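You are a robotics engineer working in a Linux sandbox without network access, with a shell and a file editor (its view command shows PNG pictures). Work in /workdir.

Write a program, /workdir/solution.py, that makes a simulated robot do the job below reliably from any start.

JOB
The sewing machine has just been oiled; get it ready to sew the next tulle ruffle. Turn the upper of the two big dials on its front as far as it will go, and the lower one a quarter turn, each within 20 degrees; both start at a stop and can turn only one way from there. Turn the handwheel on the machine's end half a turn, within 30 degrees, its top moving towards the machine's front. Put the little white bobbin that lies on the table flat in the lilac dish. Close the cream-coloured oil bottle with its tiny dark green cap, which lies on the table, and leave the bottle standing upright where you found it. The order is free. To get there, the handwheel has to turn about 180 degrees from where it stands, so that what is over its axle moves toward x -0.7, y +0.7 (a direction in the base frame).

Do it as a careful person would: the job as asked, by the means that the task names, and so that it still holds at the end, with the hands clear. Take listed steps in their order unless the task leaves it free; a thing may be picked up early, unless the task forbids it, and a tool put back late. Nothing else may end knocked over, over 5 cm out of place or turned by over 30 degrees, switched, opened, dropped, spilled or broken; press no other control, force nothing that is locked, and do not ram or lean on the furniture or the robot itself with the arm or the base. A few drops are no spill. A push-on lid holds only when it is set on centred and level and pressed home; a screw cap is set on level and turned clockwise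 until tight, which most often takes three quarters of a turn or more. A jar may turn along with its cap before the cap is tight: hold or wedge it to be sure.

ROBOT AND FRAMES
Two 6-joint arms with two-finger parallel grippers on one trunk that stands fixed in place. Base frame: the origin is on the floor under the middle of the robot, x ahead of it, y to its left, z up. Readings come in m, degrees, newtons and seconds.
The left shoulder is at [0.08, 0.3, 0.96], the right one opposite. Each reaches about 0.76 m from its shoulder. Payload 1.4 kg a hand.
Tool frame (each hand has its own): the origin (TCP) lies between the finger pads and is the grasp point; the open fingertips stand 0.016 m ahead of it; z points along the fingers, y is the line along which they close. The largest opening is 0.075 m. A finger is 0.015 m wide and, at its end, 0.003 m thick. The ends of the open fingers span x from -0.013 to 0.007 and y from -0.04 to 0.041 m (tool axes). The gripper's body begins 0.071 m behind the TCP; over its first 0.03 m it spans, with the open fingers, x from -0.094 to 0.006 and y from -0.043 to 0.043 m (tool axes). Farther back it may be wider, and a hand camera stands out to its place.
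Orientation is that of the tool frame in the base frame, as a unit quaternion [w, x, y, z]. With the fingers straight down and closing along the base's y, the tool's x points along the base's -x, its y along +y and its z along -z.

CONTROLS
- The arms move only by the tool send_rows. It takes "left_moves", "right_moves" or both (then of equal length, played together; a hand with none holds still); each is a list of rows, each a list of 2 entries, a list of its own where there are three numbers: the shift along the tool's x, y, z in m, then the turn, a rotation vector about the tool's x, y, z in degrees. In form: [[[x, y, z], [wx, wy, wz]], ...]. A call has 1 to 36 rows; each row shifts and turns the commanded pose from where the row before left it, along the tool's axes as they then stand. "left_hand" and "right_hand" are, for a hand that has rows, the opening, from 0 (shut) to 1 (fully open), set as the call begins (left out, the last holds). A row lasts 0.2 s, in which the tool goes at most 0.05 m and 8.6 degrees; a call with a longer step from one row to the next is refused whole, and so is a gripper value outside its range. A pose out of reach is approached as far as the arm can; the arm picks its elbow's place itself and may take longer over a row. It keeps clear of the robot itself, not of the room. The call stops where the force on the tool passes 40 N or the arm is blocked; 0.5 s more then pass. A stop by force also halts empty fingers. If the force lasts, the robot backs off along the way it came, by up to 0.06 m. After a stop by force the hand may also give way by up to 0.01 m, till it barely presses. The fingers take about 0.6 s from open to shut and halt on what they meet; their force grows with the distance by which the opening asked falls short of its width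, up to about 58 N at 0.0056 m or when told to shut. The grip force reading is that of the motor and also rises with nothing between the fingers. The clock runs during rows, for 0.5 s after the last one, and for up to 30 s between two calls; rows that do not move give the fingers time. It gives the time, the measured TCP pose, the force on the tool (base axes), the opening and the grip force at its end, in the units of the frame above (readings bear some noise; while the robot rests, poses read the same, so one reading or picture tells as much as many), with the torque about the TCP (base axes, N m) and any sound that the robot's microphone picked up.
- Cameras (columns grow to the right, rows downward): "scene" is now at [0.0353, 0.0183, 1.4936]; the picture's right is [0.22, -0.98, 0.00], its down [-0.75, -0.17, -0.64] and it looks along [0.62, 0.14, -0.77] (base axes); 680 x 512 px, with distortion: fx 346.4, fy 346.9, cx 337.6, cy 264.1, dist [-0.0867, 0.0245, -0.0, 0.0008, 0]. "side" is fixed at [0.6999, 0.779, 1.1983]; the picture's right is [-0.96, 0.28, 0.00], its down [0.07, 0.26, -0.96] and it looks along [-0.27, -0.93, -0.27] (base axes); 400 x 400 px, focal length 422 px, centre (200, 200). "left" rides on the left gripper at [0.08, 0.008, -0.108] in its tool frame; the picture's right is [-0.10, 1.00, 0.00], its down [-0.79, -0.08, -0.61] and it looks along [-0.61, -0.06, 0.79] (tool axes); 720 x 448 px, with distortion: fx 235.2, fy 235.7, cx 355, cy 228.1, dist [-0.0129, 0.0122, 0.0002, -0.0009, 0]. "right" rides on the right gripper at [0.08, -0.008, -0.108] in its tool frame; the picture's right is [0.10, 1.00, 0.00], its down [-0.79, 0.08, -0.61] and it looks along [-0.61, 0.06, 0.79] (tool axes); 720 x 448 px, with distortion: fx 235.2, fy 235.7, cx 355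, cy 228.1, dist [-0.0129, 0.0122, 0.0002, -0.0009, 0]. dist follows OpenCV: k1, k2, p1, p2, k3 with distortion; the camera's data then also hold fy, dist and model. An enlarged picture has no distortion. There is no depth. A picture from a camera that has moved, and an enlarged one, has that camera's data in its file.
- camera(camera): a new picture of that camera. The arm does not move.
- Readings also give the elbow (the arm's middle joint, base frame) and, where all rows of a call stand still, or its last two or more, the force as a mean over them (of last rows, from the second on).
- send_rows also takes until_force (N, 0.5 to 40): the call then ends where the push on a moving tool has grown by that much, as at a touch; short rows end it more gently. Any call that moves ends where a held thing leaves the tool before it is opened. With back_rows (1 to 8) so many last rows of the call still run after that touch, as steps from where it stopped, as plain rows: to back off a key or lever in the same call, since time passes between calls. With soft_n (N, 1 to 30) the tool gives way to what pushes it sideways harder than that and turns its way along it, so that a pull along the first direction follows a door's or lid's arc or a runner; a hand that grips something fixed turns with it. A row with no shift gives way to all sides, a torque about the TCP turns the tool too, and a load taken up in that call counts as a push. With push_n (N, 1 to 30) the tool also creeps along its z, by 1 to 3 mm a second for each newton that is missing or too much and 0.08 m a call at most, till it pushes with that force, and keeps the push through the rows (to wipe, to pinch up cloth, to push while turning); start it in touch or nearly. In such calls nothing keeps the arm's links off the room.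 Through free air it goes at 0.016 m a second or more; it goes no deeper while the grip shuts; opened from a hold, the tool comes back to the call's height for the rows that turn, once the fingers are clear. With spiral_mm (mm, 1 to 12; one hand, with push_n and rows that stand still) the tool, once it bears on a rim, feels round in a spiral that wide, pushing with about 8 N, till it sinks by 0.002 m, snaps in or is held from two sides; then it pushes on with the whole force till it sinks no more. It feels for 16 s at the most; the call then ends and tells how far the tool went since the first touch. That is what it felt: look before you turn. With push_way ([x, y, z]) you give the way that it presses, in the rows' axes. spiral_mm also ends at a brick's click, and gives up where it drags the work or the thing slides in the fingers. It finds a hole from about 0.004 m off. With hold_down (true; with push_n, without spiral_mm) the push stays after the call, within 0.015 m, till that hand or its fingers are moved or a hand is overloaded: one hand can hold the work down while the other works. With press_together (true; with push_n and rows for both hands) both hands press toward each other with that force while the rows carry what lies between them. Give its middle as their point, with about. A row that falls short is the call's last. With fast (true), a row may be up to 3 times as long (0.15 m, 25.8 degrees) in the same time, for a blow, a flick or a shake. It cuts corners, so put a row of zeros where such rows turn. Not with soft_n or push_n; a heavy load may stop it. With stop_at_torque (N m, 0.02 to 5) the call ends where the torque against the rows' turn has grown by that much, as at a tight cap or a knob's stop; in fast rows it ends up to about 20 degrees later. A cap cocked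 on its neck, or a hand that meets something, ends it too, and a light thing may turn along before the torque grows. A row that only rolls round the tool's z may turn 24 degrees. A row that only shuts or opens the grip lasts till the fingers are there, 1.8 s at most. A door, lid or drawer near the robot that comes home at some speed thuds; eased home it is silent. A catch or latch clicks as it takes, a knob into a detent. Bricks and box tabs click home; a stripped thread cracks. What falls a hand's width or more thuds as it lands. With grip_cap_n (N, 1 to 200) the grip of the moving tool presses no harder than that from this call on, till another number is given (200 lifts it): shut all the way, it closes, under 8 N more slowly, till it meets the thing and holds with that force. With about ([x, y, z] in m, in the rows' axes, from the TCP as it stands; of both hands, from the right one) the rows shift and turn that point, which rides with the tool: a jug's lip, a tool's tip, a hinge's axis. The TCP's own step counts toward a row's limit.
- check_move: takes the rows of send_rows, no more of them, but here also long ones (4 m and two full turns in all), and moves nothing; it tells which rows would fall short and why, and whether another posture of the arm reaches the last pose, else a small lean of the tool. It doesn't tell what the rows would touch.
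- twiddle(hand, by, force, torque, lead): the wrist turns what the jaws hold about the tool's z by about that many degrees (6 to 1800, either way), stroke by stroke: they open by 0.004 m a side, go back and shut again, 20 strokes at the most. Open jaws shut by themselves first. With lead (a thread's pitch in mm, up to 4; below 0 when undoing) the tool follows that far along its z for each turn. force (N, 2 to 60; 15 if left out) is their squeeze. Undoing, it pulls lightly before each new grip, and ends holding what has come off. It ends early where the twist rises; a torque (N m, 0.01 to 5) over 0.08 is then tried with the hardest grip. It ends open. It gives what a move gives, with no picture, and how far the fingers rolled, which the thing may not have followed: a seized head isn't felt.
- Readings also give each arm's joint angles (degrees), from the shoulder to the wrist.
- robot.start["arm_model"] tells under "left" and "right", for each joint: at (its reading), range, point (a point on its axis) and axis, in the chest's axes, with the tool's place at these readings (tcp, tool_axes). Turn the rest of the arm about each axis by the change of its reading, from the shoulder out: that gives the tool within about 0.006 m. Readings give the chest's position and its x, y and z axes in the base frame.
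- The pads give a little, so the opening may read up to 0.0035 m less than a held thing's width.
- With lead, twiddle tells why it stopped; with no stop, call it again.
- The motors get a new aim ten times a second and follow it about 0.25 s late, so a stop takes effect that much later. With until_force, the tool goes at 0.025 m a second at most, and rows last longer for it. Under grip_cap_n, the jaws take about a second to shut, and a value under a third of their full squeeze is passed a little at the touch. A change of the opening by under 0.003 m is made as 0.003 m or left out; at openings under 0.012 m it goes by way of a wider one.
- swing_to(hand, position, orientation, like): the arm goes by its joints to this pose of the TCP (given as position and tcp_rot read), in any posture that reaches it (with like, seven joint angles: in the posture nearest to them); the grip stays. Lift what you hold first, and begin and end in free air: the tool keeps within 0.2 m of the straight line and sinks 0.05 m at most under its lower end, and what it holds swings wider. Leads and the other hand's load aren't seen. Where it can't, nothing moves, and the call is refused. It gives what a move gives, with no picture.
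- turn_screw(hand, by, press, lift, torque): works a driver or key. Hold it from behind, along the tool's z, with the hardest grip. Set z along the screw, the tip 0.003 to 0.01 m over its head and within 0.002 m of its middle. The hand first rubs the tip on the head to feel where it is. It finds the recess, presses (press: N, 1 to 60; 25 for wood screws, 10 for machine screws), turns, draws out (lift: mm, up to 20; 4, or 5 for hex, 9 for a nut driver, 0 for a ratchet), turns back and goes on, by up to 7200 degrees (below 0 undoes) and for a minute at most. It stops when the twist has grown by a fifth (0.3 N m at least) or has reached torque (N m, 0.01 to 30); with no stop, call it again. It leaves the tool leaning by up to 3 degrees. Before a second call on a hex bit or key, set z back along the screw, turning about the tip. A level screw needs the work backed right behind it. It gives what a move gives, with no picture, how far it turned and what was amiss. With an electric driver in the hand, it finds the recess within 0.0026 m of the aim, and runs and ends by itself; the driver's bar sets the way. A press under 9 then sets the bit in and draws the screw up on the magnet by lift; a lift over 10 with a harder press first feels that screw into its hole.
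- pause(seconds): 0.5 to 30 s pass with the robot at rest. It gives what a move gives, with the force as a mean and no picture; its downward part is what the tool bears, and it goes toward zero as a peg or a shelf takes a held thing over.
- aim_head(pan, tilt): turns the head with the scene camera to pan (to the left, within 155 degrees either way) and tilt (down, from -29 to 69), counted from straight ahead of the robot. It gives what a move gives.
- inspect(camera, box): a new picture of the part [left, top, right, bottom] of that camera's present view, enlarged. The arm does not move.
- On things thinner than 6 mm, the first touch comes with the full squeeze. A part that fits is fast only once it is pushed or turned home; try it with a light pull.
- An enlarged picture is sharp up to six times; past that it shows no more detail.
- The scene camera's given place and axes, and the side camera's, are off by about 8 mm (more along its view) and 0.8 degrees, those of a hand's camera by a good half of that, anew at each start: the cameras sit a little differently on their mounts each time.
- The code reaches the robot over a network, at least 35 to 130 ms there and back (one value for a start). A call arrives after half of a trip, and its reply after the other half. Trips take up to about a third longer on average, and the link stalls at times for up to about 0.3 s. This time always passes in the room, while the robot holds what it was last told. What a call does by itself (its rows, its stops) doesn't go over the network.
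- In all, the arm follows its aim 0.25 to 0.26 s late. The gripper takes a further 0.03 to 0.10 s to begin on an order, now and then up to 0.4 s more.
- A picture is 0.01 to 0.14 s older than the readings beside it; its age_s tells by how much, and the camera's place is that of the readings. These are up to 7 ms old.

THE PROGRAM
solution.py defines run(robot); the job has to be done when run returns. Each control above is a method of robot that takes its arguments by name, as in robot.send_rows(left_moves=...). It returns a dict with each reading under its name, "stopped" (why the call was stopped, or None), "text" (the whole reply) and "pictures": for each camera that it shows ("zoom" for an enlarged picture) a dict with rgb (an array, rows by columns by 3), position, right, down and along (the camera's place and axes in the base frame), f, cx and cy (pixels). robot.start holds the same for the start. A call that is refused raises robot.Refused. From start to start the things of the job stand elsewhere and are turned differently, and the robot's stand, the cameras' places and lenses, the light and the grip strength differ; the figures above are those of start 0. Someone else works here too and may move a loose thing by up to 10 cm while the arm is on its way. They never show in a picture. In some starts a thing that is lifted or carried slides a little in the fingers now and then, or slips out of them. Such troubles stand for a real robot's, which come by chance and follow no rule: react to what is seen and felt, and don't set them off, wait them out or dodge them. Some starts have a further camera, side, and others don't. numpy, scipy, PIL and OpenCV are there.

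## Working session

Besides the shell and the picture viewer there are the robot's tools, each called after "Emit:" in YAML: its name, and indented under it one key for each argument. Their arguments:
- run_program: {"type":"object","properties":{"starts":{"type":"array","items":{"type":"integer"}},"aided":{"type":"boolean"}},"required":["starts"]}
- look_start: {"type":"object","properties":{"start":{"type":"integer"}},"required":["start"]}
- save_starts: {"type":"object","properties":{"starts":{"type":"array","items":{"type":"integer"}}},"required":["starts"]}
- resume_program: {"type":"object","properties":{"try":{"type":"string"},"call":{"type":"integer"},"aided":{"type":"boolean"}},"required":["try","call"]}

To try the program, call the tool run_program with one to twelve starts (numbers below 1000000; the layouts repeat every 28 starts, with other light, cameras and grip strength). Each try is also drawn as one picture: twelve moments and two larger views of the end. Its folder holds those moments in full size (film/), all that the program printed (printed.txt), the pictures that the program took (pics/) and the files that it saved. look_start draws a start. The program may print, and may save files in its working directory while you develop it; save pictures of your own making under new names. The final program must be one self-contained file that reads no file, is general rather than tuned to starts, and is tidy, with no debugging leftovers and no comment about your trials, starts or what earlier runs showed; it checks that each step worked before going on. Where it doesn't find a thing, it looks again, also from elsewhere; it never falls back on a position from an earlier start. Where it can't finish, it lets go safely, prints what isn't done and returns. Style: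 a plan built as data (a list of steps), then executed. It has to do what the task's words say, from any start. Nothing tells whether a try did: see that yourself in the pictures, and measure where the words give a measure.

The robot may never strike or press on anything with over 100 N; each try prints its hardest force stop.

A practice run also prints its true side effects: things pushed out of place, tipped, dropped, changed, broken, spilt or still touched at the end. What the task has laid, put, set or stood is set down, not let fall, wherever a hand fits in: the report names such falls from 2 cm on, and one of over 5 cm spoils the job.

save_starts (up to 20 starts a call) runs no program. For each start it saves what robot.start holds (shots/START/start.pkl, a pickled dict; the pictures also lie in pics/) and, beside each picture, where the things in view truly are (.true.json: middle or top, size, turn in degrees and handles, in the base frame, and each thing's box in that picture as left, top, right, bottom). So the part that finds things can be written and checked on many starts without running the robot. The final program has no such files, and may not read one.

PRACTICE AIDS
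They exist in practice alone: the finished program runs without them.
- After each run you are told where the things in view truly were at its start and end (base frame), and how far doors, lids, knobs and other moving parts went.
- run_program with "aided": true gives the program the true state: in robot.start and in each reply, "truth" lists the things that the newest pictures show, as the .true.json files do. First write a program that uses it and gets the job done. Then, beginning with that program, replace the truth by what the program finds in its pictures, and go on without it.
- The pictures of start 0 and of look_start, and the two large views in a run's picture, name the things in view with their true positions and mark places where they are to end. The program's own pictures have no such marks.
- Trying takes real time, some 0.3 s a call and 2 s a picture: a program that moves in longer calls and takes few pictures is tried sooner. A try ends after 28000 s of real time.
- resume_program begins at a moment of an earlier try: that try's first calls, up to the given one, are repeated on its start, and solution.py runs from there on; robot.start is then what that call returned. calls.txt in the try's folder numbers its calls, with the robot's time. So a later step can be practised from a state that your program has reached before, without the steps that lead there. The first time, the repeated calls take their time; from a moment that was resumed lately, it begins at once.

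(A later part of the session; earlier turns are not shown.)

```bash
cd /workdir; cat runs/023_start0/log.txt | cut -c1-220; echo ------; cat runs/023_start1/log.txt | cut -c1-220
```

```text
mount [-0.001   0.0002  0.0021]
mount [-0.0015 -0.0025  0.0013]
machine 0.353 [1.     1.     0.9649]
read [  0. 359.] [1.     1.     0.9474]
spot saucer [0.6406 0.0183 0.75  ] 0.764 0.492 00_saucer
spot dish [0.395  0.0659 0.75  ] 0.916 0.724 01_dish
spot oil bottle [ 0.4917 -0.1456  0.75  ] 0.903 0.777 02_oil_bottle
panel [0.91 1.   1.  ] [ 12.3  -1.9 -11.5] [-0.  -0.  -0.9]
panel [0.88 1.   0.98] [0.9 0.7 0.4] [ 0.1  0.4 -0.4]
upper dial left 200.0 100.0
 in [ 2.5  2.6 -1.1] [-6.9  1.4  1.7]
 grip 0.056 [ 1.2 -1.2 -0.6] [-1.4  0.8  0.9]
SOUND {} ['heard: click']
 turned 100.0 101.7 0.056 -0.101
upper dial left 194.0 94.0
 in [ 0.9  2.3 -0.3] [-7.9  1.9  1.7]
 grip 0.057 [-0.5 -1.3  0.3] [-3.2  0.4  1.6]
 turned 94.0 82.978 0.057 -0.087
read [178. 359.] [1.     0.9855 0.9649]
read [178. 359.] [1.     0.9855 0.9474]
panel [0.89 1.   1.  ] [ 13.4   1.1 -11.8] [-0.2 -0.1 -0.8]
panel [0.89 0.99 0.98] [0.1 0.4 1.1] [ 0.3  0.4 -0.2]
lower dial left 91.667 20.0
 in [-2.5 -0.1 -2.5] [-12.3   3.9   2.5]
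 grip 0.007 [-1.1  2.3 -1.4] [-8.6  2.4  1.4]
 turned 20.0 21.176 0.007 0.0
lower dial left 118.667 35.0
 in [-2.8 -1.4 -1.5] [-8.2  2.2  1.5]
 grip 0.007 [-3.1  2.9 -1. ] [-9.4  1.6  2.7]
 turned 35.0 35.616 0.007 0.035
lower dial left 123.0 35.0
 in [-1.6 -1.9 -2.9] [-13.8   2.4   4.8]
 grip 0.007 [-2.4  3.2 -3.2] [-3.1  1.1  0.8]
SOUND {} ['heard: click']
 turned 35.0 34.264 0.007 -0.141
read [179.  89.] [1.     0.9855 0.9825]
read handwheel 353.0 0.9538 03_read
wheel [10.4 17.8  6.5] 0.764 04_wheel
handwheel right 132.0 40.0
wheel [-0.4  2.4  0.2] 0.772 05_wheel
 in [ 0.7 -3.  -0.4] [-11.6  -3.8   0.1]
 grip 0.074 [ 1.  -3.1 -0.1] [-3.7  0.2  0.8]
 turned 40.0 38.379 0.074 -0.143
handwheel right 132.0 40.0
wheel [-0.4 -0.   0.7] 0.763 06_wheel
 in [-1.4 -3.6 -0.3] [-12.2  -4.8   0.8]
 grip 0.074 [-1.2 -3.7 -0.1] [-7.  -2.5  0.3]
 turned 40.0 39.012 0.074 -0.084
handwheel right 132.0 40.0
wheel [ 0.6 -0.2  0.3] 0.758 07_wheel
 in [-1.6 -3.7 -0.2] [-8.3 -2.6  1.1]
 grip 0.074 [-1.7 -4.   0.2] [-5.8 -2.4  1.1]
 turned 40.0 38.689 0.074 -0.066
handwheel right 132.0 40.0
wheel [-0.5  0.3  0.3] 0.764 08_wheel
 in [ 0.3 -3.8 -0.3] [-9.1 -3.6  0.4]
 grip 0.073 [ 0.4 -4.3 -0.3] [-2.7 -1.1  2.3]
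 turned 40.0 38.99 0.073 -0.08
handwheel right 112.0 20.0
wheel [ 0.1 -0.  -0. ] 0.752 09_wheel
 in [-2.  -4.3  0. ] [-8.9 -4.   0.4]
 grip 0.074 [-1.8 -4.9  0.3] [-5.8 -2.4  0.4]
 turned 20.0 18.983 0.073 -0.07
read handwheel 188.0 0.9528 10_read
wheel [11.4 17.9  4.6] 0.741 11_wheel
handwheel right 107.0 -15.0
wheel [-0.1  2.6  0.5] 0.709 12_wheel
 in [ 2.2  0.1 -2.1] [-7.3 -2.5  2.8]
 grip 0.073 [ 2.1  1.1 -1.9] [-8.1 -2.7  2.8]
 turned -15.0 -14.099 0.073 0.202
read handwheel 174.0 0.9507 13_read
spot dish [0.3947 0.0661 0.75  ] 0.966 0.718 14_dish
seated bobbin [-16.2  -0.4   0. ] 0.157 15_bobbin
spot dish [0.3948 0.066  0.75  ] 0.969 0.73 16_dish
spot bobbin [0.4431 0.1476 0.75  ] 0.76 0.764 17_bobbin
carry bobbin left 90 0.027 [-0.9397  0.342  -0.    ] [0.   0.   0.07]
  fit bobbin [-2.9  0.  13. ] 0.903 18_bobbin
  fit bobbin [ 0.9 -0.6 -0.6] 0.901 19_bobbin
 low [ 0.5 -0.7  1.4]
 settled [ 0.6 -0.6 -0.5] [-2.9  2.2 -0.2]
  fit bobbin [ 0.8 -0.4 -0.1] 0.828 20_bobbin
  fit dish [-0.1  2.9 14.7] 0.717 21_dish
 held [-2.5 -0.  18.6] [-3.9  0.1 19.5] 0.018 0.567 22_bobbin
  fit dish [ 1.4  1.5 -0.1] 0.696 23_dish
 over [ 0.7  0.3 -0.4] 
 held [-3.9  0.1 19.5] [-3.6  0.3 19.6] 0.018 0.642 24_bobbin
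  fit dish [-0.1 -0.8 -0.8] 0.637 25_dish
 down [0.9 1.2 2.2] [-0.7  0.8  1. ] 
spot dish [0.3945 0.0663 0.75  ] 0.968 0.726 26_dish
seated bobbin [-0.2  2.9  0. ] 0.697 27_bobbin
spot oil bottle [ 0.4917 -0.1457  0.75  ] 0.919 0.784 28_oil_bottle
seated cap [-4.1  4.6  0. ] 0.15 29_cap
spot oil bottle [ 0.4917 -0.1456  0.75  ] 0.928 0.778 30_oil_bottle
spot cap [ 0.6668 -0.0967  0.75  ] 0.813 0.641 31_cap
carry cap right 45 0.009 [-0.6645  0.2418 -0.7071] [-0.0252  0.0092  0.0647]
  fit cap [-4.5  0.8  4.5] 0.794 32_cap
  fit cap [-0.3  1.3  0.6] 0.772 33_cap
 low [-1.6  1.3 -1.9]
 settled [ 0.3 -0.2  0.9] [-6.1 -2.8  1.2]
  fit cap [-0.5  0.8  0.1] 0.685 34_cap
  fit oil bottle [-6.   0.3  2.1] 0.825 35_oil_bottle
 held [ 6.5  0.  18.4] [ 7.  -0.9 17.7] 0.011 0.71 36_cap
  fit oil bottle [-0.5  2.3 -1.3] 0.818 37_oil_bottle
 over [-0.5  0.1  0.4] 
 held [ 7.  -0.9 17.7] [ 6.9 -0.7 17.8] 0.011 0.656 38_cap
  fit oil bottle [-1.3 -0.2 -0. ] 0.787 39_oil_bottle
 down [1.7 0.8 0.5] [-2.7 -1.8  2.1] 
press right 90 0.022 [-0.1736  0.9848 -0.    ]
  fit cap [-5.1  3.4  2.4] 0.833 40_cap
  fit cap [0.4 0.  0.7] 0.828 41_cap
 low [-1.3 -0.8 -3.8]
 settled [-1.4 -0.1  0.3] [-3.3  0.   0.2]
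  fit cap [-0.1 -1.3 -0.4] 0.777 42_cap
 push 8 [-1.9 -0.8 -3.6] [1.4 0.8 9.2] 0.01
 push 16 [-2.7 -0.8 -5.6] [-3.5 -1.6 14.6] 0.01
 push 24 [-3.9 -1.8 -8.7] [-1.8 -1.6 23.4] 0.01
 push 30 [ -5.3  -1.4 -14.5] [-2.1 -0.6 28.6] 0.01
 push 15 [-2.5 -1.1 -6.2] [-0.4 -1.  18.4] 0.01
 push 0 [-2.3  0.2 -2.6] [-4.2 -1.3  0.1] 0.01
  fit oil bottle [-0.5  2.5 -0.1] 0.753 43_oil_bottle
 lift [-0.1  0.4  0.2] [ 0.4865 -0.141   0.7526] 
  fit oil bottle [-4.   0.1 -3. ] 0.734 44_oil_bottle
 lift [-3.6 -1.3  1.2] [ 0.483  -0.1435  0.7532] 
spot oil bottle [ 0.485  -0.1498  0.75  ] 0.836 0.747 45_oil_bottle
seated cap [-0.8 -0.   0. ] 0.731 46_cap
press right 90 0.023 [-0.342   0.9397 -0.    ]
  fit cap [-4.3  4.3  0.8] 0.834 47_cap
  fit cap [0.3 0.5 1.1] 0.796 48_cap
 low [-2.6 -0.7 -4.2]
 settled [-0.6 -0.2  0.6] [ 1.1  0.2 -1.4]
  fit cap [ 0.1 -1.4  0.3] 0.767 49_cap
 push 8 [-0.2 -0.9 -2.4] [1.3 0.6 9.4] 0.009
 push 16 [-0.4 -0.1 -4.2] [ 0.2  0.5 16.2] 0.009
 push 24 [-1.9 -1.  -7.1] [-1.8 -0.2 23.4] 0.009
 push 30 [ -3.   -1.1 -13. ] [-0.8  0.1 26.7] 0.009
 push 15 [-0.7 -0.2 -4.9] [-2.8 -1.1 16.6] 0.009
 push 0 [-0.6  1.  -1.3] [1.6 0.5 2.1] 0.009
  fit oil bottle [-0.1  2.8  0.7] 0.75 50_oil_bottle
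 lift [-0.6  0.4 -0.2] [ 0.481  -0.1436  0.7529] 
  fit oil bottle [-3.9  0.4 -1.3] 0.749 51_oil_bottle
 lift [-4.1 -1.4  1.7] [ 0.4772 -0.146   0.7544] 
spot oil bottle [ 0.4788 -0.1522  0.75  ] 0.774 0.748 52_oil_bottle
seated cap [-0.7 -0.1  0. ] 0.731 53_cap
press right 90 0.023 [-0.5    0.866 -0.   ]
  fit cap [-4.   4.4  0.6] 0.822 54_cap
  fit cap [ 0.6 -0.8  0.9] 0.788 55_cap
 low [-2.9 -1.  -4. ]
 settled [ 0.5 -0.4  1. ] [ 0.4 -0.3 -2.9]
  fit cap [-0.2 -0.3  0.3] 0.749 56_cap
 push 8 [ 0.8 -0.  -2.6] [-5.1 -1.5  5.3] 0.009
 push 16 [ 0.9  0.  -3.9] [-4.6 -1.  15.1] 0.009
 push 24 [ 0.8  0.4 -5.9] [-2.6 -1.1 22.4] 0.009
 push 30 [ -0.9  -0.7 -12. ] [ 0.8 -0.5 29. ] 0.009
 push 15 [ 0.8  0.6 -5.6] [-3.8 -0.9 16.3] 0.009
 push 0 [-0.4  0.6 -2. ] [-6.6 -1.5  0.2] 0.009
  fit oil bottle [0.9 4.2 1.3] 0.764 57_oil_bottle
 lift [-0.4  0.8 -0. ] [ 0.4761 -0.1448  0.7531] 
  fit oil bottle [-4.6  2.1  0.5] 0.756 58_oil_bottle
 lift [-5.4 -0.7  2.5] [ 0.4707 -0.1468  0.7558] 
spot oil bottle [ 0.4729 -0.1522  0.75  ] 0.774 0.714 59_oil_bottle
seated cap [-0.8 -0.4  0. ] 0.747 60_cap
press right 90 0.023 [-0.6428  0.766  -0.    ]
  fit cap [-3.7  4.1  1. ] 0.849 61_cap
  fit cap [0.  0.4 0.2] 0.852 62_cap
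 low [-3.7 -1.1 -5.5]
 settled [-0.1  0.4  1.2] [2.  0.8 0.9]
  fit cap [ 0.5 -2.   0.2] 0.799 63_cap
 push 8 [ 0.2 -0.4 -1.6] [1.9 0.4 8.2] 0.01
 push 16 [-0.2 -0.  -3.1] [ 1.7  1.  15.7] 0.01
 push 24 [-0.5  0.4 -4.7] [-3.3 -1.6 21.5] 0.01
 push 30 [-1.8 -0.7 -9.9] [ 1.2  0.4 27.4] 0.01
 push 15 [-0.4  0.1 -5.3] [ 2.3  0.6 17.4] 0.01
 push 0 [-0.8  0.8 -2.2] [-2.5  0.1  1.4] 0.01
  fit oil bottle [-1.2  3.1  1.9] 0.784 64_oil_bottle
 lift [-0.6  0.5  0.1] [ 0.4686 -0.1466  0.7534] 
  fit oil bottle [-5.1  1.9  1.7] 0.783 65_oil_bottle
 lift [-4.2 -0.7  3.1] [ 0.4647 -0.1477  0.7566] 
read [180.  89.] [1.     0.9855 0.9825]
read [180.  90.] [1.     0.9855 0.9825]
read handwheel 174.0 0.9542 66_read
spot dish [0.3944 0.0668 0.75  ] 0.944 0.765 67_dish
seated bobbin [-0.   2.4  0. ] 0.697 68_bobbin
spot oil bottle [ 0.4672 -0.1537  0.75  ] 0.717 0.715 69_oil_bottle
seated cap [-0.9 -0.3  0. ] 0.747 70_cap
press right 90 0.023 [-0.1736 -0.9848 -0.    ]
  fit cap [-4.3  1.8  3.2] 0.878 71_cap
  fit cap [0.2 0.4 0.8] 0.861 72_cap
 low [-3.9 -0.5 -3.5]
 settled [-1.  -0.7  0.1] [-2.9 -2.1 -0.5]
  fit cap [ 0.1 -0.7 -0.6] 0.851 73_cap
 push 8 [-1.5  0.8 -1.8] [-1.  -0.6  6.5] 0.009
 push 16 [-1.7  1.4 -3.5] [-3.  -1.9 15.1] 0.009
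 push 24 [-2.5  1.7 -5.5] [ 0.8 -0.2 24.7] 0.009
 push 30 [-3.3  1.3 -9.2] [ 1.2 -0.6 28.8] 0.009
 push 15 [-1.3  0.9 -3.6] [-2.8 -1.1 15. ] 0.009
 push 0 [-2.2 -0.4 -0.7] [-4.3 -0.6  0.4] 0.009
  fit oil bottle [-1.3 -1.7  1.4] 0.748 74_oil_bottle
 lift [-0.6  0.5  0.2] [ 0.4619 -0.1538  0.7548] 
  fit oil bottle [-4.6 -3.5  1.1] 0.724 75_oil_bottle
 lift [-3.7 -1.2  3.5] [ 0.4586 -0.1556  0.7579] 
SOUND {} ['heard: thud, thud, thud']
SOUND {} ['heard: thud']
close the oil bottle: the oil bottle is nowhere to be seen
Not done: close the oil bottle.
------
mount [-0.0027 -0.0014 -0.0004]
mount [ 0.0003 -0.0055  0.0003]
machine 0.303 [0.7119 0.971  0.7544]
read [  0. 359.] [0.7288 1.     0.7368]
spot saucer [0.5018 0.1734 0.75  ] 0.815 0.718 00_saucer
spot dish [0.2662 0.2029 0.75  ] 0.757 0.796 01_dish
spot oil bottle [0.4138 0.0733 0.75  ] 0.809 0.817 02_oil_bottle
panel [0.84 1.   0.96] [ 3.5 -2.6 -4.8] [-0.6 -0.  -0.8]
panel [0.84 1.   0.93] [-0.2  0.4  0.7] [ 0.1  0.1 -0. ]
upper dial left 200.0 100.0
 in [ 0.2  0.3 -0.5] [-4.1  0.   2. ]
 grip 0.056 [ 0.5 -2.6 -0.1] [-1.7  0.   1.5]
SOUND {} ['heard: click']
 turned 100.0 100.357 0.056 -0.015
upper dial left 194.0 94.0
 in [ 0.9  1.  -1.4] [-5.5  0.5  0.8]
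 grip 0.057 [ 1.  -3.  -0.7] [-3.2  0.1 -0.6]
 turned 94.0 81.624 0.057 -0.035
read [178. 359.] [0.7288 0.8116 0.7544]
read [178. 359.] [0.7542 0.8116 0.7719]
panel [0.89 1.   0.98] [ 3.2  0.4 -4.8] [-0.6  0.  -0.6]
panel [0.86 1.   0.95] [-0.  -0.1 -0.1] [-0. -0.  0.]
lower dial left 161.667 90.0
 in [-0.2  0.2 -5. ] [-9.7  1.3  2.8]
 grip 0.007 [-0.1  1.6 -3.4] [-6.7  1.9  1.5]
 turned 90.0 89.634 0.007 -0.112
read [178.  87.] [0.7288 0.7971 0.807 ]
read handwheel 1.0 0.9358 03_read
wheel [ 7.2 -0.4  7.1] 0.659 04_wheel
handwheel left 162.5 75.0
wheel [-1.5 -1.2 -1.5] 0.63 05_wheel
 in [ 0.2  1.  -1.1] [-5.4  2.6 -1.7]
 grip 0.074 [ 0.2  0.5 -1. ] [-0.4 -1.   1.5]
 turned 75.0 73.94 0.074 0.05
handwheel left 162.5 75.0
wheel [-0.3  0.5 -0.6] 0.656 06_wheel
 in [-0.2  0.2 -1.8] [-3.4  0.   0.6]
 grip 0.073 [-0.3  0.6 -1.7] [-7.1  3.1  0.4]
 turned 75.0 73.454 0.073 -0.098
handwheel left 122.0 30.0
wheel [ 1.9  0.9 -2.2] 0.773 07_wheel
 in [-0.2 -0.2 -2.6] [-4.5  1.9  1.4]
 grip 0.074 [-0.3  0.4 -2.5] [-5.4  3.4  1.4]
 turned 30.0 29.252 0.074 -0.035
read handwheel 181.0 0.9456 08_read
spot dish [0.2663 0.2028 0.75  ] 0.774 0.821 09_dish
seated bobbin [ 16.5 -16.    0. ] 0.215 10_bobbin
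spot dish [0.2663 0.2029 0.75  ] 0.774 0.808 11_dish
spot bobbin [0.3113 0.3134 0.75  ] 0.673 0.818 12_bobbin
carry bobbin left 90 0.027 [-0.9962 -0.0872 -0.    ] [0.   0.   0.07]
  fit bobbin [-2.6  0.4  2.8] 0.907 13_bobbin
  fit bobbin [ 0.8  1.1 -0.8] 0.877 14_bobbin
 low [-0.5  0.7 -0.2]
 settled [ 0.5 -0.7  0.2] [-2.  -0.6  2. ]
  fit bobbin [ 0.3  0.2 -0.5] 0.814 15_bobbin
  fit dish [-2.3  0.6  4. ] 0.645 16_dish
 held [-3.2 -0.  16.3] [-3.1  0.2 16.5] 0.02 0.655 17_bobbin
  fit dish [ 0.  -0.1 -0.7] 0.7 18_dish
 over [ 1.9 -0.1  0.1] 
 held [-3.1  0.2 16.5] [-3.1  0.  16.7] 0.02 0.644 19_bobbin
  fit dish [ 0.7  0.4 -1.7] 0.557 20_dish
 down [-2.7  0.3 -0.5] [ 0.3 -0.7  2.3] 
spot dish [0.2662 0.2029 0.75  ] 0.774 0.816 21_dish
seated bobbin [-3.8  0.9  0. ] 0.775 22_bobbin
spot oil bottle [0.4138 0.0733 0.75  ] 0.883 0.832 23_oil_bottle
seated cap [-5.  -3.6  0. ] 0.269 24_cap
spot oil bottle [0.4138 0.0733 0.75  ] 0.882 0.834 25_oil_bottle
spot cap [0.5298 0.0584 0.75  ] 0.837 0.746 26_cap
carry cap left 45 0.01 [-0.6124  0.3536 -0.7071] [0.   0.   0.07]
  fit cap [1.6 0.5 2.9] 0.853 27_cap
  fit cap [0.2 1.3 0.3] 0.835 28_cap
 low [-2.1 -0.4 -1.9]
 settled [-0.4 -0.   0.2] [-1.1  0.5  1. ]
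  fit cap [ 0.4  1.  -0.1] 0.691 29_cap
  fit oil bottle [-2.4  2.3  4.6] 0.806 30_oil_bottle
 held [ 6.9  0.  19.2] [ 6.8  0.4 20. ] 0.01 0.626 31_cap
  fit oil bottle [ 1.   1.2 -1.1] 0.725 32_oil_bottle
 over [-0.2  0.7 -0.2] 
 held [ 6.8  0.4 20. ] [ 6.6  0.6 19.4] 0.01 0.653 33_cap
  fit oil bottle [-2.2  2.   0.2] 0.776 34_oil_bottle
 down [ 3. -2.  0.] [ 0.5 -0.7  2.9] 
press left 90 0.023 [-0.9397 -0.342  -0.    ]
  fit cap [-6.   4.5  5.5] 0.812 35_cap
  fit cap [ 0.  -0.   0.3] 0.838 36_cap
 low [-1.3  1.  -2.9]
 settled [-0.4  0.7 -0.6] [ 3.4 -1.2 -0.1]
  fit cap [ 0.2 -0.  -0.4] 0.805 37_cap
 push 8 [ 0.4  0.2 -1.3] [ 1.9 -1.   7.8] 0.01
 push 16 [ 1.2  1.8 -3.5] [ 0.2  0.1 15.2] 0.01
 push 24 [ 0.9  1.4 -4.3] [ 0.2 -0.1 23.7] 0.01
 push 30 [-0.6  2.1 -7.9] [ 0.7 -1.4 28.9] 0.01
 push 15 [ 1.   1.3 -3.6] [-1.4  1.2 15.1] 0.01
 push 0 [ 0.6  0.5 -1.6] [-1.   1.1  1.1] 0.01
  fit oil bottle [-1.7 -0.7  0.8] 0.795 38_oil_bottle
 lift [-0.3 -0.2 -0. ] [0.4063 0.0771 0.7562] 
  fit oil bottle [-3.1  1.2  0.1] 0.784 39_oil_bottle
 lift [-1.   1.7  2.8] [0.4049 0.0789 0.7589] 
spot oil bottle [0.4105 0.0763 0.75  ] 0.811 0.762 40_oil_bottle
seated cap [-1.  -0.3  0. ] 0.81 41_cap
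press left 90 0.024 [-0.9848 -0.1736 -0.    ]
  fit cap [-2.9  1.9  3.8] 0.838 42_cap
  fit cap [ 0.3 -0.   0.4] 0.852 43_cap
 low [-0.9 -0.1 -2.4]
 settled [-0.2 -0.5  0.3] [-3.5  2.1 -0.9]
  fit cap [ 0.6  0.6 -0.5] 0.832 44_cap
 push 8 [ 0.8  1.6 -1.5] [-6.1  2.4  5.2] 0.01
 push 16 [ 0.5  1.6 -2.4] [ 0.8 -1.  16.2] 0.01
 push 24 [ 0.7  2.1 -3.1] [ 0.3  0.1 24.1] 0.01
 push 30 [-0.8  2.5 -7.2] [-0.1  0.7 27.6] 0.01
 push 15 [ 0.   1.3 -2.6] [ 0.6  0.6 16.9] 0.01
 push 0 [-0.2  0.9 -0.7] [-4.3  2.4  0. ] 0.01
  fit oil bottle [-1.8 -0.6  2.4] 0.786 45_oil_bottle
 lift [0.1 0.  0. ] [0.4068 0.0781 0.7562] 
  fit oil bottle [-3.1  0.6  2.3] 0.775 46_oil_bottle
 lift [-1.1  1.3  3.4] [0.4054 0.0793 0.7595] 
spot oil bottle [0.4108 0.0783 0.75  ] 0.785 0.737 47_oil_bottle
seated cap [-3.1 -0.5  0. ] 0.797 48_cap
press left 90 0.024 [-0.9848 -0.1736 -0.    ]
  fit cap [-5.   1.7  4.1] 0.837 49_cap
  fit cap [0.1 0.  0.2] 0.845 50_cap
 low [-2.2  1.3 -3.4]
 settled [ 0.1 -0.6 -0.3] [-3.1  0.6 -1.2]
  fit cap [ 0.7  0.2 -0.7] 0.841 51_cap
 push 8 [ 0.6  1.1 -1. ] [ 1.2 -1.1  9.4] 0.01
 push 16 [ 0.5  1.  -2.2] [ 1.3 -0.8 17.3] 0.01
 push 24 [ 0.5  1.3 -3.1] [-1.9  0.6 22.7] 0.01
 push 30 [-1.3  1.3 -5.6] [ 1.3 -1.6 29.9] 0.01
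 push 15 [ 0.5  1.2 -2.3] [-2.5  0.6 17. ] 0.01
 push 0 [-0.   0.6 -0.4] [-5.1  2.4  0.5] 0.01
  fit oil bottle [-1.7  0.3  2.6] 0.789 52_oil_bottle
 lift [0.2 0.3 0. ] [0.405  0.0805 0.7562] 
  fit oil bottle [-2.6  1.2  0.8] 0.793 53_oil_bottle
 lift [-0.4  0.7  2. ] [0.4041 0.0814 0.758 ] 
spot oil bottle [0.41   0.0782 0.75  ] 0.796 0.751 54_oil_bottle
seated cap [-0.9 -0.2  0. ] 0.801 55_cap
press left 90 0.024 [-0.9848 -0.1736 -0.    ]
  fit cap [-3.2  1.8  4.3] 0.846 56_cap
  fit cap [ 0.6 -0.1  0.1] 0.854 57_cap
 low [-0.5  0.4  0.1]
 settled [ 0.5 -0.4 -0.1] [0.2 0.4 1.3]
  fit cap [ 0.4  0.6 -0.3] 0.854 58_cap
 push 8 [ 0.6  1.1 -0.8] [ 2.4 -2.   9.3] 0.01
 push 16 [ 1.   1.6 -1.8] [ 0.7 -1.1 15.6] 0.01
 push 24 [ 1.1  1.7 -2.8] [-2.   0.8 23.4] 0.01
 push 30 [-0.9  2.6 -7.1] [-3.3  0.9 28.3] 0.01
 push 15 [ 0.6  1.  -2. ] [ 2.1 -1.  17.9] 0.01
 push 0 [-0.1  1.2 -0.1] [-6.7  3.7 -2.2] 0.01
  fit oil bottle [-2.2 -0.1  2.2] 0.789 59_oil_bottle
 lift [ 0.7 -0.3  0.2] [0.4056 0.0804 0.7563] 
  fit oil bottle [-3.4  0.9  2.1] 0.774 60_oil_bottle
 lift [-0.6  0.4  3.9] [0.4044 0.0814 0.7597] 
read [179.  89.] [0.7288 0.7681 0.7018]
read [179.  89.] [0.7288 0.7826 0.7544]
read handwheel 181.0 0.9435 61_read
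spot dish [0.2662 0.2029 0.75  ] 0.773 0.804 62_dish
seated bobbin [-3.8  0.9  0. ] 0.773 63_bobbin
spot oil bottle [0.4112 0.0783 0.75  ] 0.805 0.733 64_oil_bottle
seated cap [-3.  -0.3  0. ] 0.819 65_cap
press left 90 0.024 [-0.9848 -0.1736 -0.    ]
  fit cap [-5.4  2.   4.2] 0.835 66_cap
  fit cap [ 0.6 -0.3 -0. ] 0.857 67_cap
 low [-0.   0.9 -0.5]
 settled [ 0.  -0.9  0.5] [0.2 0.8 1.4]
  fit cap [ 0.5  0.8 -0.1] 0.837 68_cap
 push 8 [ 0.9  0.6 -1.1] [ 0.9 -0.7  8.1] 0.01
 push 16 [ 1.2  1.2 -2.1] [ 2.3 -1.2 16.3] 0.01
 push 24 [ 0.9  1.3 -3.1] [ 1.5 -0.7 24. ] 0.01
 push 30 [-0.7  2.1 -6.8] [-1.2  0.5 28.3] 0.01
 push 15 [ 0.5  0.5 -2.3] [-4.   2.4 15.1] 0.01
 push 0 [ 0.3  0.2 -0.2] [ 0.8 -0.1  1.7] 0.01
  fit oil bottle [-1.9  0.2  2.3] 0.759 69_oil_bottle
 lift [-0.1  0.5  0.1] [0.405  0.0811 0.7564] 
  fit oil bottle [-3.   0.8  2.3] 0.762 70_oil_bottle
 lift [-0.9  1.2  3.7] [0.4039 0.0817 0.7599] 
spot oil bottle [0.4094 0.0773 0.75  ] 0.793 0.769 71_oil_bottle
seated cap [-0.9 -0.1  0. ] 0.798 72_cap
press left 90 0.024 [-0.9848 -0.1736 -0.    ]
  fit cap [-2.9  1.9  4.4] 0.839 73_cap
  fit cap [0.5 0.4 0.1] 0.847 74_cap
 low [-0.3  2.  -3.2]
 settled [-0.1 -0.7  0.6] [1.4 0.  0.3]
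  fit cap [ 0.3 -0.6 -1.1] 0.849 75_cap
 push 8 [ 1.8  1.2 -1.1] [ 1.5 -1.4  9.4] 0.01
 push 16 [ 1.6  0.9 -1.9] [ 0.2 -1.  15.7] 0.01
 push 24 [ 1.5  1.4 -3.1] [ 0.  -0.6 23.5] 0.01
 push 30 [ 0.3  2.  -5.5] [-0.5 -0.9 30.1] 0.01
 push 15 [ 1.5  1.1 -2.4] [ 0.  -1.4 16.5] 0.01
 push 0 [ 0.6  1.6 -0.2] [-5.4  2.   0.3] 0.01
  fit oil bottle [-1.9  1.7  3. ] 0.756 76_oil_bottle
 lift [0.2 0.1 0. ] [0.4055 0.0807 0.7564] 
  fit oil bottle [-2.6  3.4  1.8] 0.796 77_oil_bottle
 lift [-0.4  1.2  2.7] [0.4047 0.0824 0.7586] 
Not done: close the oil bottle.
```

```bash
cd /workdir; wc -l src/*; cat src/p8_things.py src/p9_plan.py
```

```text
  424 src/p1_base.py
   80 src/p2_see.py
  173 src/p3_things.py
  182 src/p4_machine.py
  158 src/p5_room.py
  143 src/p6_bench.py
  159 src/p7_knobs.py
  242 src/p8_things.py
   48 src/p9_plan.py
   36 src/x_util.py
 1645 total


# ---------------------------------------------------------------- carrying small things

HOVER = 0.07
SEATS = {DISH: 0.004, BOTTLE: 0.1255}
DIPS = {BOBBIN: (90, 80, 70, 55), CAP: (45, 50, 55, 60, 70, 80, 35)}


@dataclass
class Pinch:
    """A way to take or leave a thing: the tool's axes, the step back from it, and how good that is."""
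    arm: Arm
    dip: float
    axes: np.ndarray
    back: np.ndarray
    worth: float


def pinch_point(axes, foot):
    """Where the tool stands when the fingers' ends are around an upright thing, level with its foot."""
    level = np.abs(axes[..., 2, 0])
    tip = FINGERTIP + (0.005 * level - 0.001)[..., None] * [1, 0, 0]
    return foot - apply(axes, tip) + ((0.007 - tip[..., 0]) * level)[..., None] * UP


def opening_for(shape):
    return 2 * shape.radius + 0.014


def plan_pinch(bench, arm, dip, shape, foot, ground, hover=HOVER, slants=(0.0,)):
    """The roomiest heading for pinching a thing that stands on some ground, in full view of the hand camera."""
    axes = turn(UP, np.arange(-120, 121, 5)) @ pointing(0, dip)
    backs = hover * unit([(1 - slant) * UP - slant * axes[:, :, 2] for slant in slants])
    points = pinch_point(axes, foot + 0.002 * UP) + np.linspace(0, 1, 4)[:, None, None, None] * backs
    joints, reached = arm.inverse(points, axes)
    touch = (shape.name, ground, 'table')
    gaps = bench.room.clearance(arm, joints, opening_for(shape), touch).min(0)
    sights = np.linspace(foot + 0.002 * UP, points + axes @ arm.mount.position, 12)
    usable = reached.all(0) & (bench.room.distance(sights, touch).min((0, 1)) > 0.004)
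    strain = np.sum((joints[0, ..., 3:] - [0, 90, 0]) ** 2, -1) / 5e6 + 0.002 * ~arm.allowed(joints, -6).all(0)
    worth = np.where(usable, np.minimum(gaps, 0.025) - strain - 0.003 * np.array(slants)[:, None], -1)
    best = np.unravel_index(worth.argmax(), worth.shape)
    return Pinch(arm, dip, axes[best[1]], backs[best], worth[best])


def plan_carry(bench, shape, holder):
    """The best pinch for picking a thing up, among those that can also set it into its holder."""
    seat, plans = bench.places[holder] + SEATS[holder] * UP, []
    for dip in DIPS[shape]:
        for arm in bench.arms:
            take = plan_pinch(bench, arm, dip, shape, bench.places[shape], 'table', slants=(0.0, 0.5, 1.0))
            leave = plan_pinch(bench, arm, dip, shape, seat, holder.name, 0.05)
            plans.append(replace(take, worth=min(take.worth, leave.worth) + 0.05 * (take.worth + leave.worth)))
        best = max(plans, key=lambda plan: plan.worth)
        if best.worth > 0.018:
            break
    if best.worth < 0.001:
        raise Trouble(f'no hand has room to take the {shape.name}')
    return best


def hover_at(bench, pinch, point):
    joints, _ = pinch.arm.inverse(point + pinch.back, pinch.axes)
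    bench.room.travel(pinch.arm, joints)


def sight(arm, shape, foot, reach, **options):
    """Where a standing thing is, as measured by a hand camera within reach of where it is expected."""
    top = shape.profile[-1][1]
    focus = foot + max(top - 0.03, top / 2) * UP
    view = arm.look(focus, 2 * reach + 3.5 * shape.radius)
    freedom = view.towards(focus) * [[reach], [reach], [0.015]]
    seen, axis, match = trace(view, shape, foot, freedom, tilt=2 * (shape is BOTTLE), **options)
    log('  fit', shape.name, mm(seen + SEATS.get(shape, 0.0) * (axis - UP) - foot), match, keep_view(shape.name, view, foot=seen, axis=axis))
    if match < 0.38:
        raise Trouble(f'the {shape.name} is not where it was')
    return seen + SEATS.get(shape, 0.0) * (axis - UP)


def close_in(pinch, shape, foot, rise):
    """Bring the open fingers around a thing, some way above its foot, measuring it on the way; returns its foot."""
    arm, axes = pinch.arm, pinch.axes
    foot = sight(arm, shape, foot, 0.025)
    above = shape.profile[-1][1] * UP
    arm.slide(pinch_point(axes, foot) + above + 0.15 * pinch.back, axes, 0.05)
    foot = sight(arm, shape, foot, 0.012)
    arm.settle(pinch_point(axes, foot) + above, 0.0015)
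    arm.slide(pinch_point(axes, foot) + rise * UP, axes, 0.02)
    log(' low', mm(arm.point - pinch_point(axes, foot) - rise * UP))
    log(' settled', mm(arm.settle(pinch_point(axes, foot) + rise * UP, 0.0015)), arm.read('wrist_force'))
    return sight(arm, shape, foot, 0.008)


class Load:
    """A thing in the fingers, with its foot and its axis in the tool's axes."""

    def __init__(self, arm, shape, foot):
        self.arm, self.shape = arm, shape
        self.foot, self.axis = ((foot - arm.point) @ arm.axes) * [1, 0, 1], UP @ arm.axes

    @property
    def held(self):
        return 1.1 * self.shape.radius < self.arm.width < 2.2 * self.shape.radius

    def check(self):
        if not self.held:
            raise Trouble(f'the {self.shape.name} is not in the fingers')

    def remeasure(self):
        """Look whether the thing has slid in the fingers."""
        self.check()
        point, axes = self.arm.point, self.arm.axes
        foot, axis = point + axes @ self.foot, axes @ self.axis
        view = self.arm.look(foot + self.shape.middle * axis, 0.05)
        seen, _, match = trace(view, self.shape, foot, view.towards(foot) * [[0.003], [0.008], [0.0003]], axis)
        log(' held', mm(self.foot), mm((seen - point) @ axes), self.arm.width, match, keep_view(self.shape.name, view, foot=seen, axis=axis))
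        if match > 0.3:
            self.foot = (seen - point) @ axes

    def tool_point(self, foot, axes):
        return foot - axes @ self.foot

    def release(self, back):
        self.arm.grip(opening_for(self.shape) - 0.004)
        self.arm.slide(self.arm.point + back, speed=0.05)


def approach(bench, load, dip, holder):
    """Carry a load to above its holder, following that if it has been moved; returns the pinch and the holder's foot."""
    for _ in range(3):
        seat = bench.places[holder] + SEATS[holder] * UP
        pinch = plan_pinch(bench, load.arm, dip, load.shape, seat, holder.name, 0.05)
        if pinch.worth < 0:
            break
        hover_at(bench, pinch, load.tool_point(seat, pinch.axes))
        load.check()
        with suppress(Trouble):
            return pinch, sight(load.arm, holder, bench.places[holder], 0.025)
        if not bench.spot_from_head(holder):
            break
    raise Trouble(f'the {holder.name} is out of sight or out of reach')


def set_into(bench, load, dip, holder):
    """Lower a load onto its seat in a holder and let go."""
    arm, height = load.arm, SEATS[holder] * UP
    pinch, foot = approach(bench, load, dip, holder)
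    for _ in range(3):
        arm.slide(load.tool_point(foot + height + 0.022 * UP, pinch.axes), pinch.axes, 0.04)
        load.remeasure()
        foot = sight(arm, holder, foot, 0.012)
        log(' over', mm(arm.settle(load.tool_point(foot + height + 0.016 * UP, pinch.axes))), truth_now(arm, *CN))
        arm.slide(load.tool_point(foot + height, pinch.axes), pinch.axes, 0.015)
        arm.grip(0)
        load.remeasure()
        foot = sight(arm, holder, foot, 0.012, hidden=lambda points: points[:, 2] > foot[2] + 0.12)
        miss = arm.point - load.tool_point(foot + height, arm.axes)
        log(' down', mm(miss), arm.read('wrist_force'), truth_now(arm, *CN))
        if np.linalg.norm(miss[:2]) < 0.006 and miss[2] < 0.005:
            return load.release(pinch.back)
    raise Trouble(f'the {load.shape.name} does not go down onto the {holder.name}')


def carry(bench, shape, holder):
    """Pick a thing up from the table and set it into a holder, or else put it back."""
    bench.find(holder)
    bench.find(shape)
    pinch = plan_carry(bench, shape, holder)
    arm = pinch.arm
    log('carry', shape.name, arm.side, pinch.dip, pinch.worth, pinch.axes[:, 0], pinch.back)
    bench.register(arm)
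    arm.grip(opening_for(shape))
    hover_at(bench, pinch, pinch_point(pinch.axes, bench.places[shape]))
    foot = close_in(pinch, shape, bench.places[shape], 0.002)
    arm.grip(0, 12)
    load = Load(arm, shape, foot)
    del bench.room.blocks[shape.name]
    try:
        arm.slide(arm.point + pinch.back)
        load.check()
        set_into(bench, load, pinch.dip, holder)
    finally:
        if load.held:
            hover_at(bench, pinch, load.tool_point(foot, pinch.axes))
            arm.slide(load.tool_point(foot, pinch.axes), pinch.axes, 0.03)
            load.release(pinch.back)


def is_seated(bench, shape, holder):
    """Whether the head sees a thing sitting upright on its seat in a holder."""
    seat = bench.find(holder) + SEATS[holder] * UP
    view = bench.glance(seat + shape.middle * UP, 0.09)
    foot, _, match = trace(view, shape, seat, np.diag([1, 1, 0]) * (0.016 if holder is DISH else 0.004))
    log('seated', shape.name, mm(foot - seat), match, keep_view(shape.name, view, foot=foot, axis=UP))
    return match > 0.5


def press_cap(bench):
    """Take the cap from above, press it home, and see that it lifts the bottle with it."""
    seat = bench.places[BOTTLE] + SEATS[BOTTLE] * UP
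    pinches = [plan_pinch(bench, arm, dip, CAP, seat + 0.004 * UP, BOTTLE.name, 0.028)
               for arm in bench.arms for dip in (90, 85, 80, 75, 70)]
    pinch = max(pinches, key=lambda pinch: min(pinch.worth, 0.012) + pinch.dip / 2000 + pinch.worth / 10)
    if pinch.worth < 0.002:
        raise Trouble('no hand can get above the bottle')
    arm = pinch.arm
    log('press', arm.side, pinch.dip, pinch.worth, pinch.axes[:, 0])
    bench.register(arm)
    arm.grip(opening_for(CAP))
    hover_at(bench, pinch, pinch_point(pinch.axes, seat + 0.004 * UP))
    foot = close_in(pinch, CAP, seat, 0.006)
    arm.grip(0, 30)
    load, rest = Load(arm, CAP, foot), arm.point
    try:
        load.check()
        for force in (8, 16, 24, 30, 15, 0):
            joints = arm.trail([np.r_[rest[:2], arm.point[2]]], [pinch.axes])[0]
            arm.steer([arm.bearing(joints, -force * UP, FINGERTIP)], 0.03)
            log(' push', force, mm(arm.point - rest), arm.read('wrist_force'), arm.width)
        rest, heights = arm.point, []
        for lift in (0.0, 0.007):
            arm.slide(rest + lift * UP, pinch.axes, 0.02)
            bottle = sight(arm, BOTTLE, foot - SEATS[BOTTLE] * UP + lift / 2 * UP, 0.012, hidden=lambda points: points[:, 2] > foot[2] - 0.004)
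            heights.append([arm.point[2], bottle[2]])
            log(' lift', mm(arm.point - rest), bottle, truth_now(arm, *CN))
        hand, bottle = np.diff(heights, axis=0)[0]
        bench.cap_holds = bottle > 0.5 * hand > 0.002
        arm.slide(rest, pinch.axes, 0.015)
    finally:
        load.release(0.7 * pinch.back)


def close_bottle(bench):
    if not is_seated(bench, CAP, BOTTLE):
        carry(bench, CAP, BOTTLE)
        bench.park()
    press_cap(bench)


def is_closed(bench):
    return bench.cap_holds and is_seated(bench, CAP, BOTTLE)


# ---------------------------------------------------------------- the plan

@dataclass(frozen=True)
class Step:
    what: str
    act: object
    is_done: object
    arguments: tuple = ()


PLAN = [
    Step('turn the upper dial as far as it will go', turn_to_stop, is_at_stop, (UPPER_DIAL,)),
    Step('turn the lower dial a quarter turn', turn_knob, is_turned, (LOWER_DIAL, 90, 8)),
    Step('turn the handwheel half a turn', turn_knob, is_turned, (HANDWHEEL, 180, 14)),
    Step('lay the bobbin in the dish', carry, is_seated, (BOBBIN, DISH)),
    Step('close the oil bottle', close_bottle, is_closed),
]


def work_at(bench, step, attempts):
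    """Act until a step is seen to be done; returns whether it is."""
    for attempt in range(attempts + 1):
        try:
            bench.park()
            if step.is_done(bench, *step.arguments):
                return True
            if attempt < attempts:
                bench.look_around()
                step.act(bench, *step.arguments)
        except (Trouble, bench.robot.Refused) as trouble:
            print(f'{step.what}: {trouble}')
    return False


def run(robot):
    bench = Bench(robot)
    left_to_do = PLAN
    try:
        clear_view(bench)
        survey(bench)
        for attempts in (4, 2):
            left_to_do = [step for step in PLAN if not work_at(bench, step, attempts)]
    except (Trouble, robot.Refused) as trouble:
        print(trouble)
    for step in left_to_do:
        print(f'Not done: {step.what}.')
```

```bash
cd /workdir; tail -32 runs/023_start7/log.txt | cut -c1-200; ls runs/023_start1 | head -20; cat runs/023_start1/printed.txt | tail -20; ls runs; cat sv.py; cat src/x_util.py
```

```text
  fit oil bottle [ 1.8 -2.9  6.3] 0.772 30_oil_bottle
 held [ 4.3 -0.  19.3] [ 4.   0.3 19.3] 0.012 0.586 31_cap
  fit oil bottle [ 0.8 -1.1 -1.3] 0.713 32_oil_bottle
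 over [-0.4 -0.5  0.7] 
 held [ 4.   0.3 19.3] [ 3.4 -0.1 20.3] 0.012 0.584 33_cap
  fit oil bottle [-0.3 -1.3 -0.4] 0.813 34_oil_bottle
 down [ 1.1 -0.9  0.7] [-0.9  0.2  2.8] 
press left 90 0.024 [-0.9962 -0.0872 -0.    ]
  fit cap [-3.2 -2.1  3.2] 0.829 35_cap
  fit cap [ 0.8 -0.4  0.3] 0.825 36_cap
 low [ 0.6 -0.4 -0.2]
 settled [-0.6  0.4  0.2] [ 4.3 -2.9  0.7]
  fit cap [ 0.9  0.4 -0.6] 0.805 37_cap
 push 8 [ 1.8  0.9 -2.1] [ 3.  -2.5  8.3] 0.011
 push 16 [ 1.6  1.2 -4.6] [ 0.   0.  14.8] 0.011
 push 24 [ 1.6  1.2 -6.3] [ 0.3  0.3 22. ] 0.011
 push 30 [ 1.1  2.4 -8.6] [ 0.5 -0.3 27.8] 0.011
 push 15 [ 1.   0.5 -4.9] [-1.2  2.1 16.1] 0.011
 push 0 [ 2.4 -1.  -1.4] [ 1.6 -0.7  2. ] 0.011
  fit oil bottle [ 1.9 -1.6 -0.8] 0.802 38_oil_bottle
 lift [ 1.8  0.2 -0.4] [0.3779 0.0063 0.7521] 
  fit oil bottle [ 0.9 -1.9  0.3] 0.824 39_oil_bottle
 lift [ 0.9 -0.8  3.9] [0.377  0.006  0.7568] 
spot oil bottle [0.3829 0.0048 0.75  ] 0.97 0.75 40_oil_bottle
seated cap [-1.2 -0.9  0. ] 0.803 41_cap
read [180.  90.] [0.9915 0.971  0.9649]
read [180.  89.] [0.9661 0.971  1.    ]
read handwheel 179.0 0.9743 42_read
spot dish [0.2392 0.1449 0.75  ] 0.685 0.771 43_dish
seated bobbin [-0.3  1.   0. ] 0.753 44_bobbin
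spot oil bottle [0.383  0.0047 0.75  ] 0.96 0.752 45_oil_bottle
seated cap [-1.3 -0.8  0. ] 0.808 46_cap
00_saucer.pkl
01_dish.pkl
02_oil_bottle.pkl
03_read.pkl
04_wheel.pkl
05_wheel.pkl
06_wheel.pkl
07_wheel.pkl
08_read.pkl
09_dish.pkl
10_bobbin.pkl
11_dish.pkl
12_bobbin.pkl
13_bobbin.pkl
14_bobbin.pkl
15_bobbin.pkl
16_dish.pkl
17_bobbin.pkl
18_dish.pkl
19_bobbin.pkl
Not done: close the oil bottle.
003_start0
004_start0
005_start0
006_start0
007_start0
008_start5
009_start0
009_start5
009_start7
010_start5
011_start0
011_start14
011_start22
011_start27
011_start34
011_start6
012_start0
013_start0
014_start5
015_start5
016_start0
016_start5
017_start0
017_start5
018_start0
019_start0
020_start0
021_start5
022_start5
023_start0
023_start1
023_start7
import sys
exec(open('/workdir/off.py').read())
SH={s.name.replace(' ','_'):s for s in(CAP,BOBBIN,DISH,BOTTLE)};SH['wheel']=WHEEL_RIM
def K(run,k):
    f=sorted(glob.glob(f'/workdir/runs/{run}*/{k}*.pkl'))[0];n,d=list(pickle.load(open(f,'rb')).items())[0];return n,View(**d['view']),d
if __name__=='__main__':
  ims=[]
  for a in sys.argv[3:]:
    r,ks=a.split(':')
    for k in ks.split(','):
        n,v,d=K(r,k.zfill(2));S=SH.get(n[3:]);im=v.rgb.copy();f=d.get('foot',d.get('seen'))
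        if S and f is not None:
            for u in v.project(S.outline(f,d['axis'],v.position)[0]): cv2.circle(im,(int(u[0]+.5),int(u[1]+.5)),2,(255,0,0),-1)
        if v.axes[2,1]>0: im=im[::-1,::-1].copy()
        z=float(sys.argv[2])/max(im.shape);im=cv2.resize(im,None,fx=z,fy=z,interpolation=cv2.INTER_AREA);cv2.putText(im,n,(3,12),0,.4,(255,255,0));ims.append(im)
  mont(ims,'/tmp/m.png',int(sys.argv[1]),1)
np.set_printoptions(precision=4,suppress=True,linewidth=200)
KN=('stitch length dial','stitch pattern dial','handwheel','starch spray bottle')
def truth_now(A,*names):
    if 'truth' not in A.robot.start: return ''
    T=A.robot.camera(camera='scene').get('truth',[])
    return [t['now'] if 'now' in t else (t['centre'],t['yaw'],t['tilt']) for n in names for t in T if t['name']==n and 'top' not in t]
import pickle
_D={}
def keep(k,v,A=None,**kw):
    _D[k]=dict(view={a:getattr(v,a) for a in View.__dataclass_fields__},**kw)
    if A: _D[k].update(point=A.point,axes=A.axes,width=A.width,joints=A.joints,offset=A.offset,mount_error=A.mount_error)
    pickle.dump(_D,open('data.pkl','wb'));return v
def mm(x): return (np.asarray(x)*1000).round(1)
CN=('oil bottle cap','machine oil bottle')
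_LOG=[];_cmd=Arm.command
def _logged(self,aims,opening=None,**o):
    a0,m0=self.aim.copy(),self.motors
    try: _cmd(self,aims,opening,**o)
    finally:
        _LOG.append((self.side,a0,m0,np.array(aims),self.motors,self.read('wrist_force')));pickle.dump(_LOG,open('log.pkl','wb'))
        extra={k:v for k,v in self.reading.items() if 'sound' in k.lower() and v}
        if extra or 'click' in self.reading['text'] or 'thud' in self.reading['text'] or 'crack' in self.reading['text']: log('SOUND',extra,[l for l in self.reading['text'].split('\n') if any(w in l for w in('click','thud','crack','sound'))])
Arm.command=_logged
def revive(robot,s):
    import types
    st=pickle.load(open(f'/workdir/shots/{s}/start.pkl','rb'));b=Bench(types.SimpleNamespace(start=st));b.robot=robot
    for A in b.arms: A.robot,A.reading=robot,robot.start;A.anchor()
    return b
def log(*a): print(*[np.round(x,3 if isinstance(x,float) else 4) if isinstance(x,(float,np.ndarray,np.floating)) else x for x in a])
def keep_view(k,v,A=None,**kw):
    k='%02d_%s'%(len(_D),k.replace(' ','_'));_D[k]=dict(view={a:getattr(v,a) for a in View.__dataclass_fields__},**kw)
    pickle.dump({k:_D[k]},open(k+'.pkl','wb'));_D[k]=None;return k
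import builtins,atexit
_F=open('log.txt','w')
def print(*a,**k): builtins.print(*a,**k);builtins.print(*a,file=_F,flush=True)
def log(*a): builtins.print(*[np.round(x,3 if isinstance(x,float) else 4) if isinstance(x,(float,np.ndarray,np.floating)) else x for x in a],file=_F,flush=True)
```

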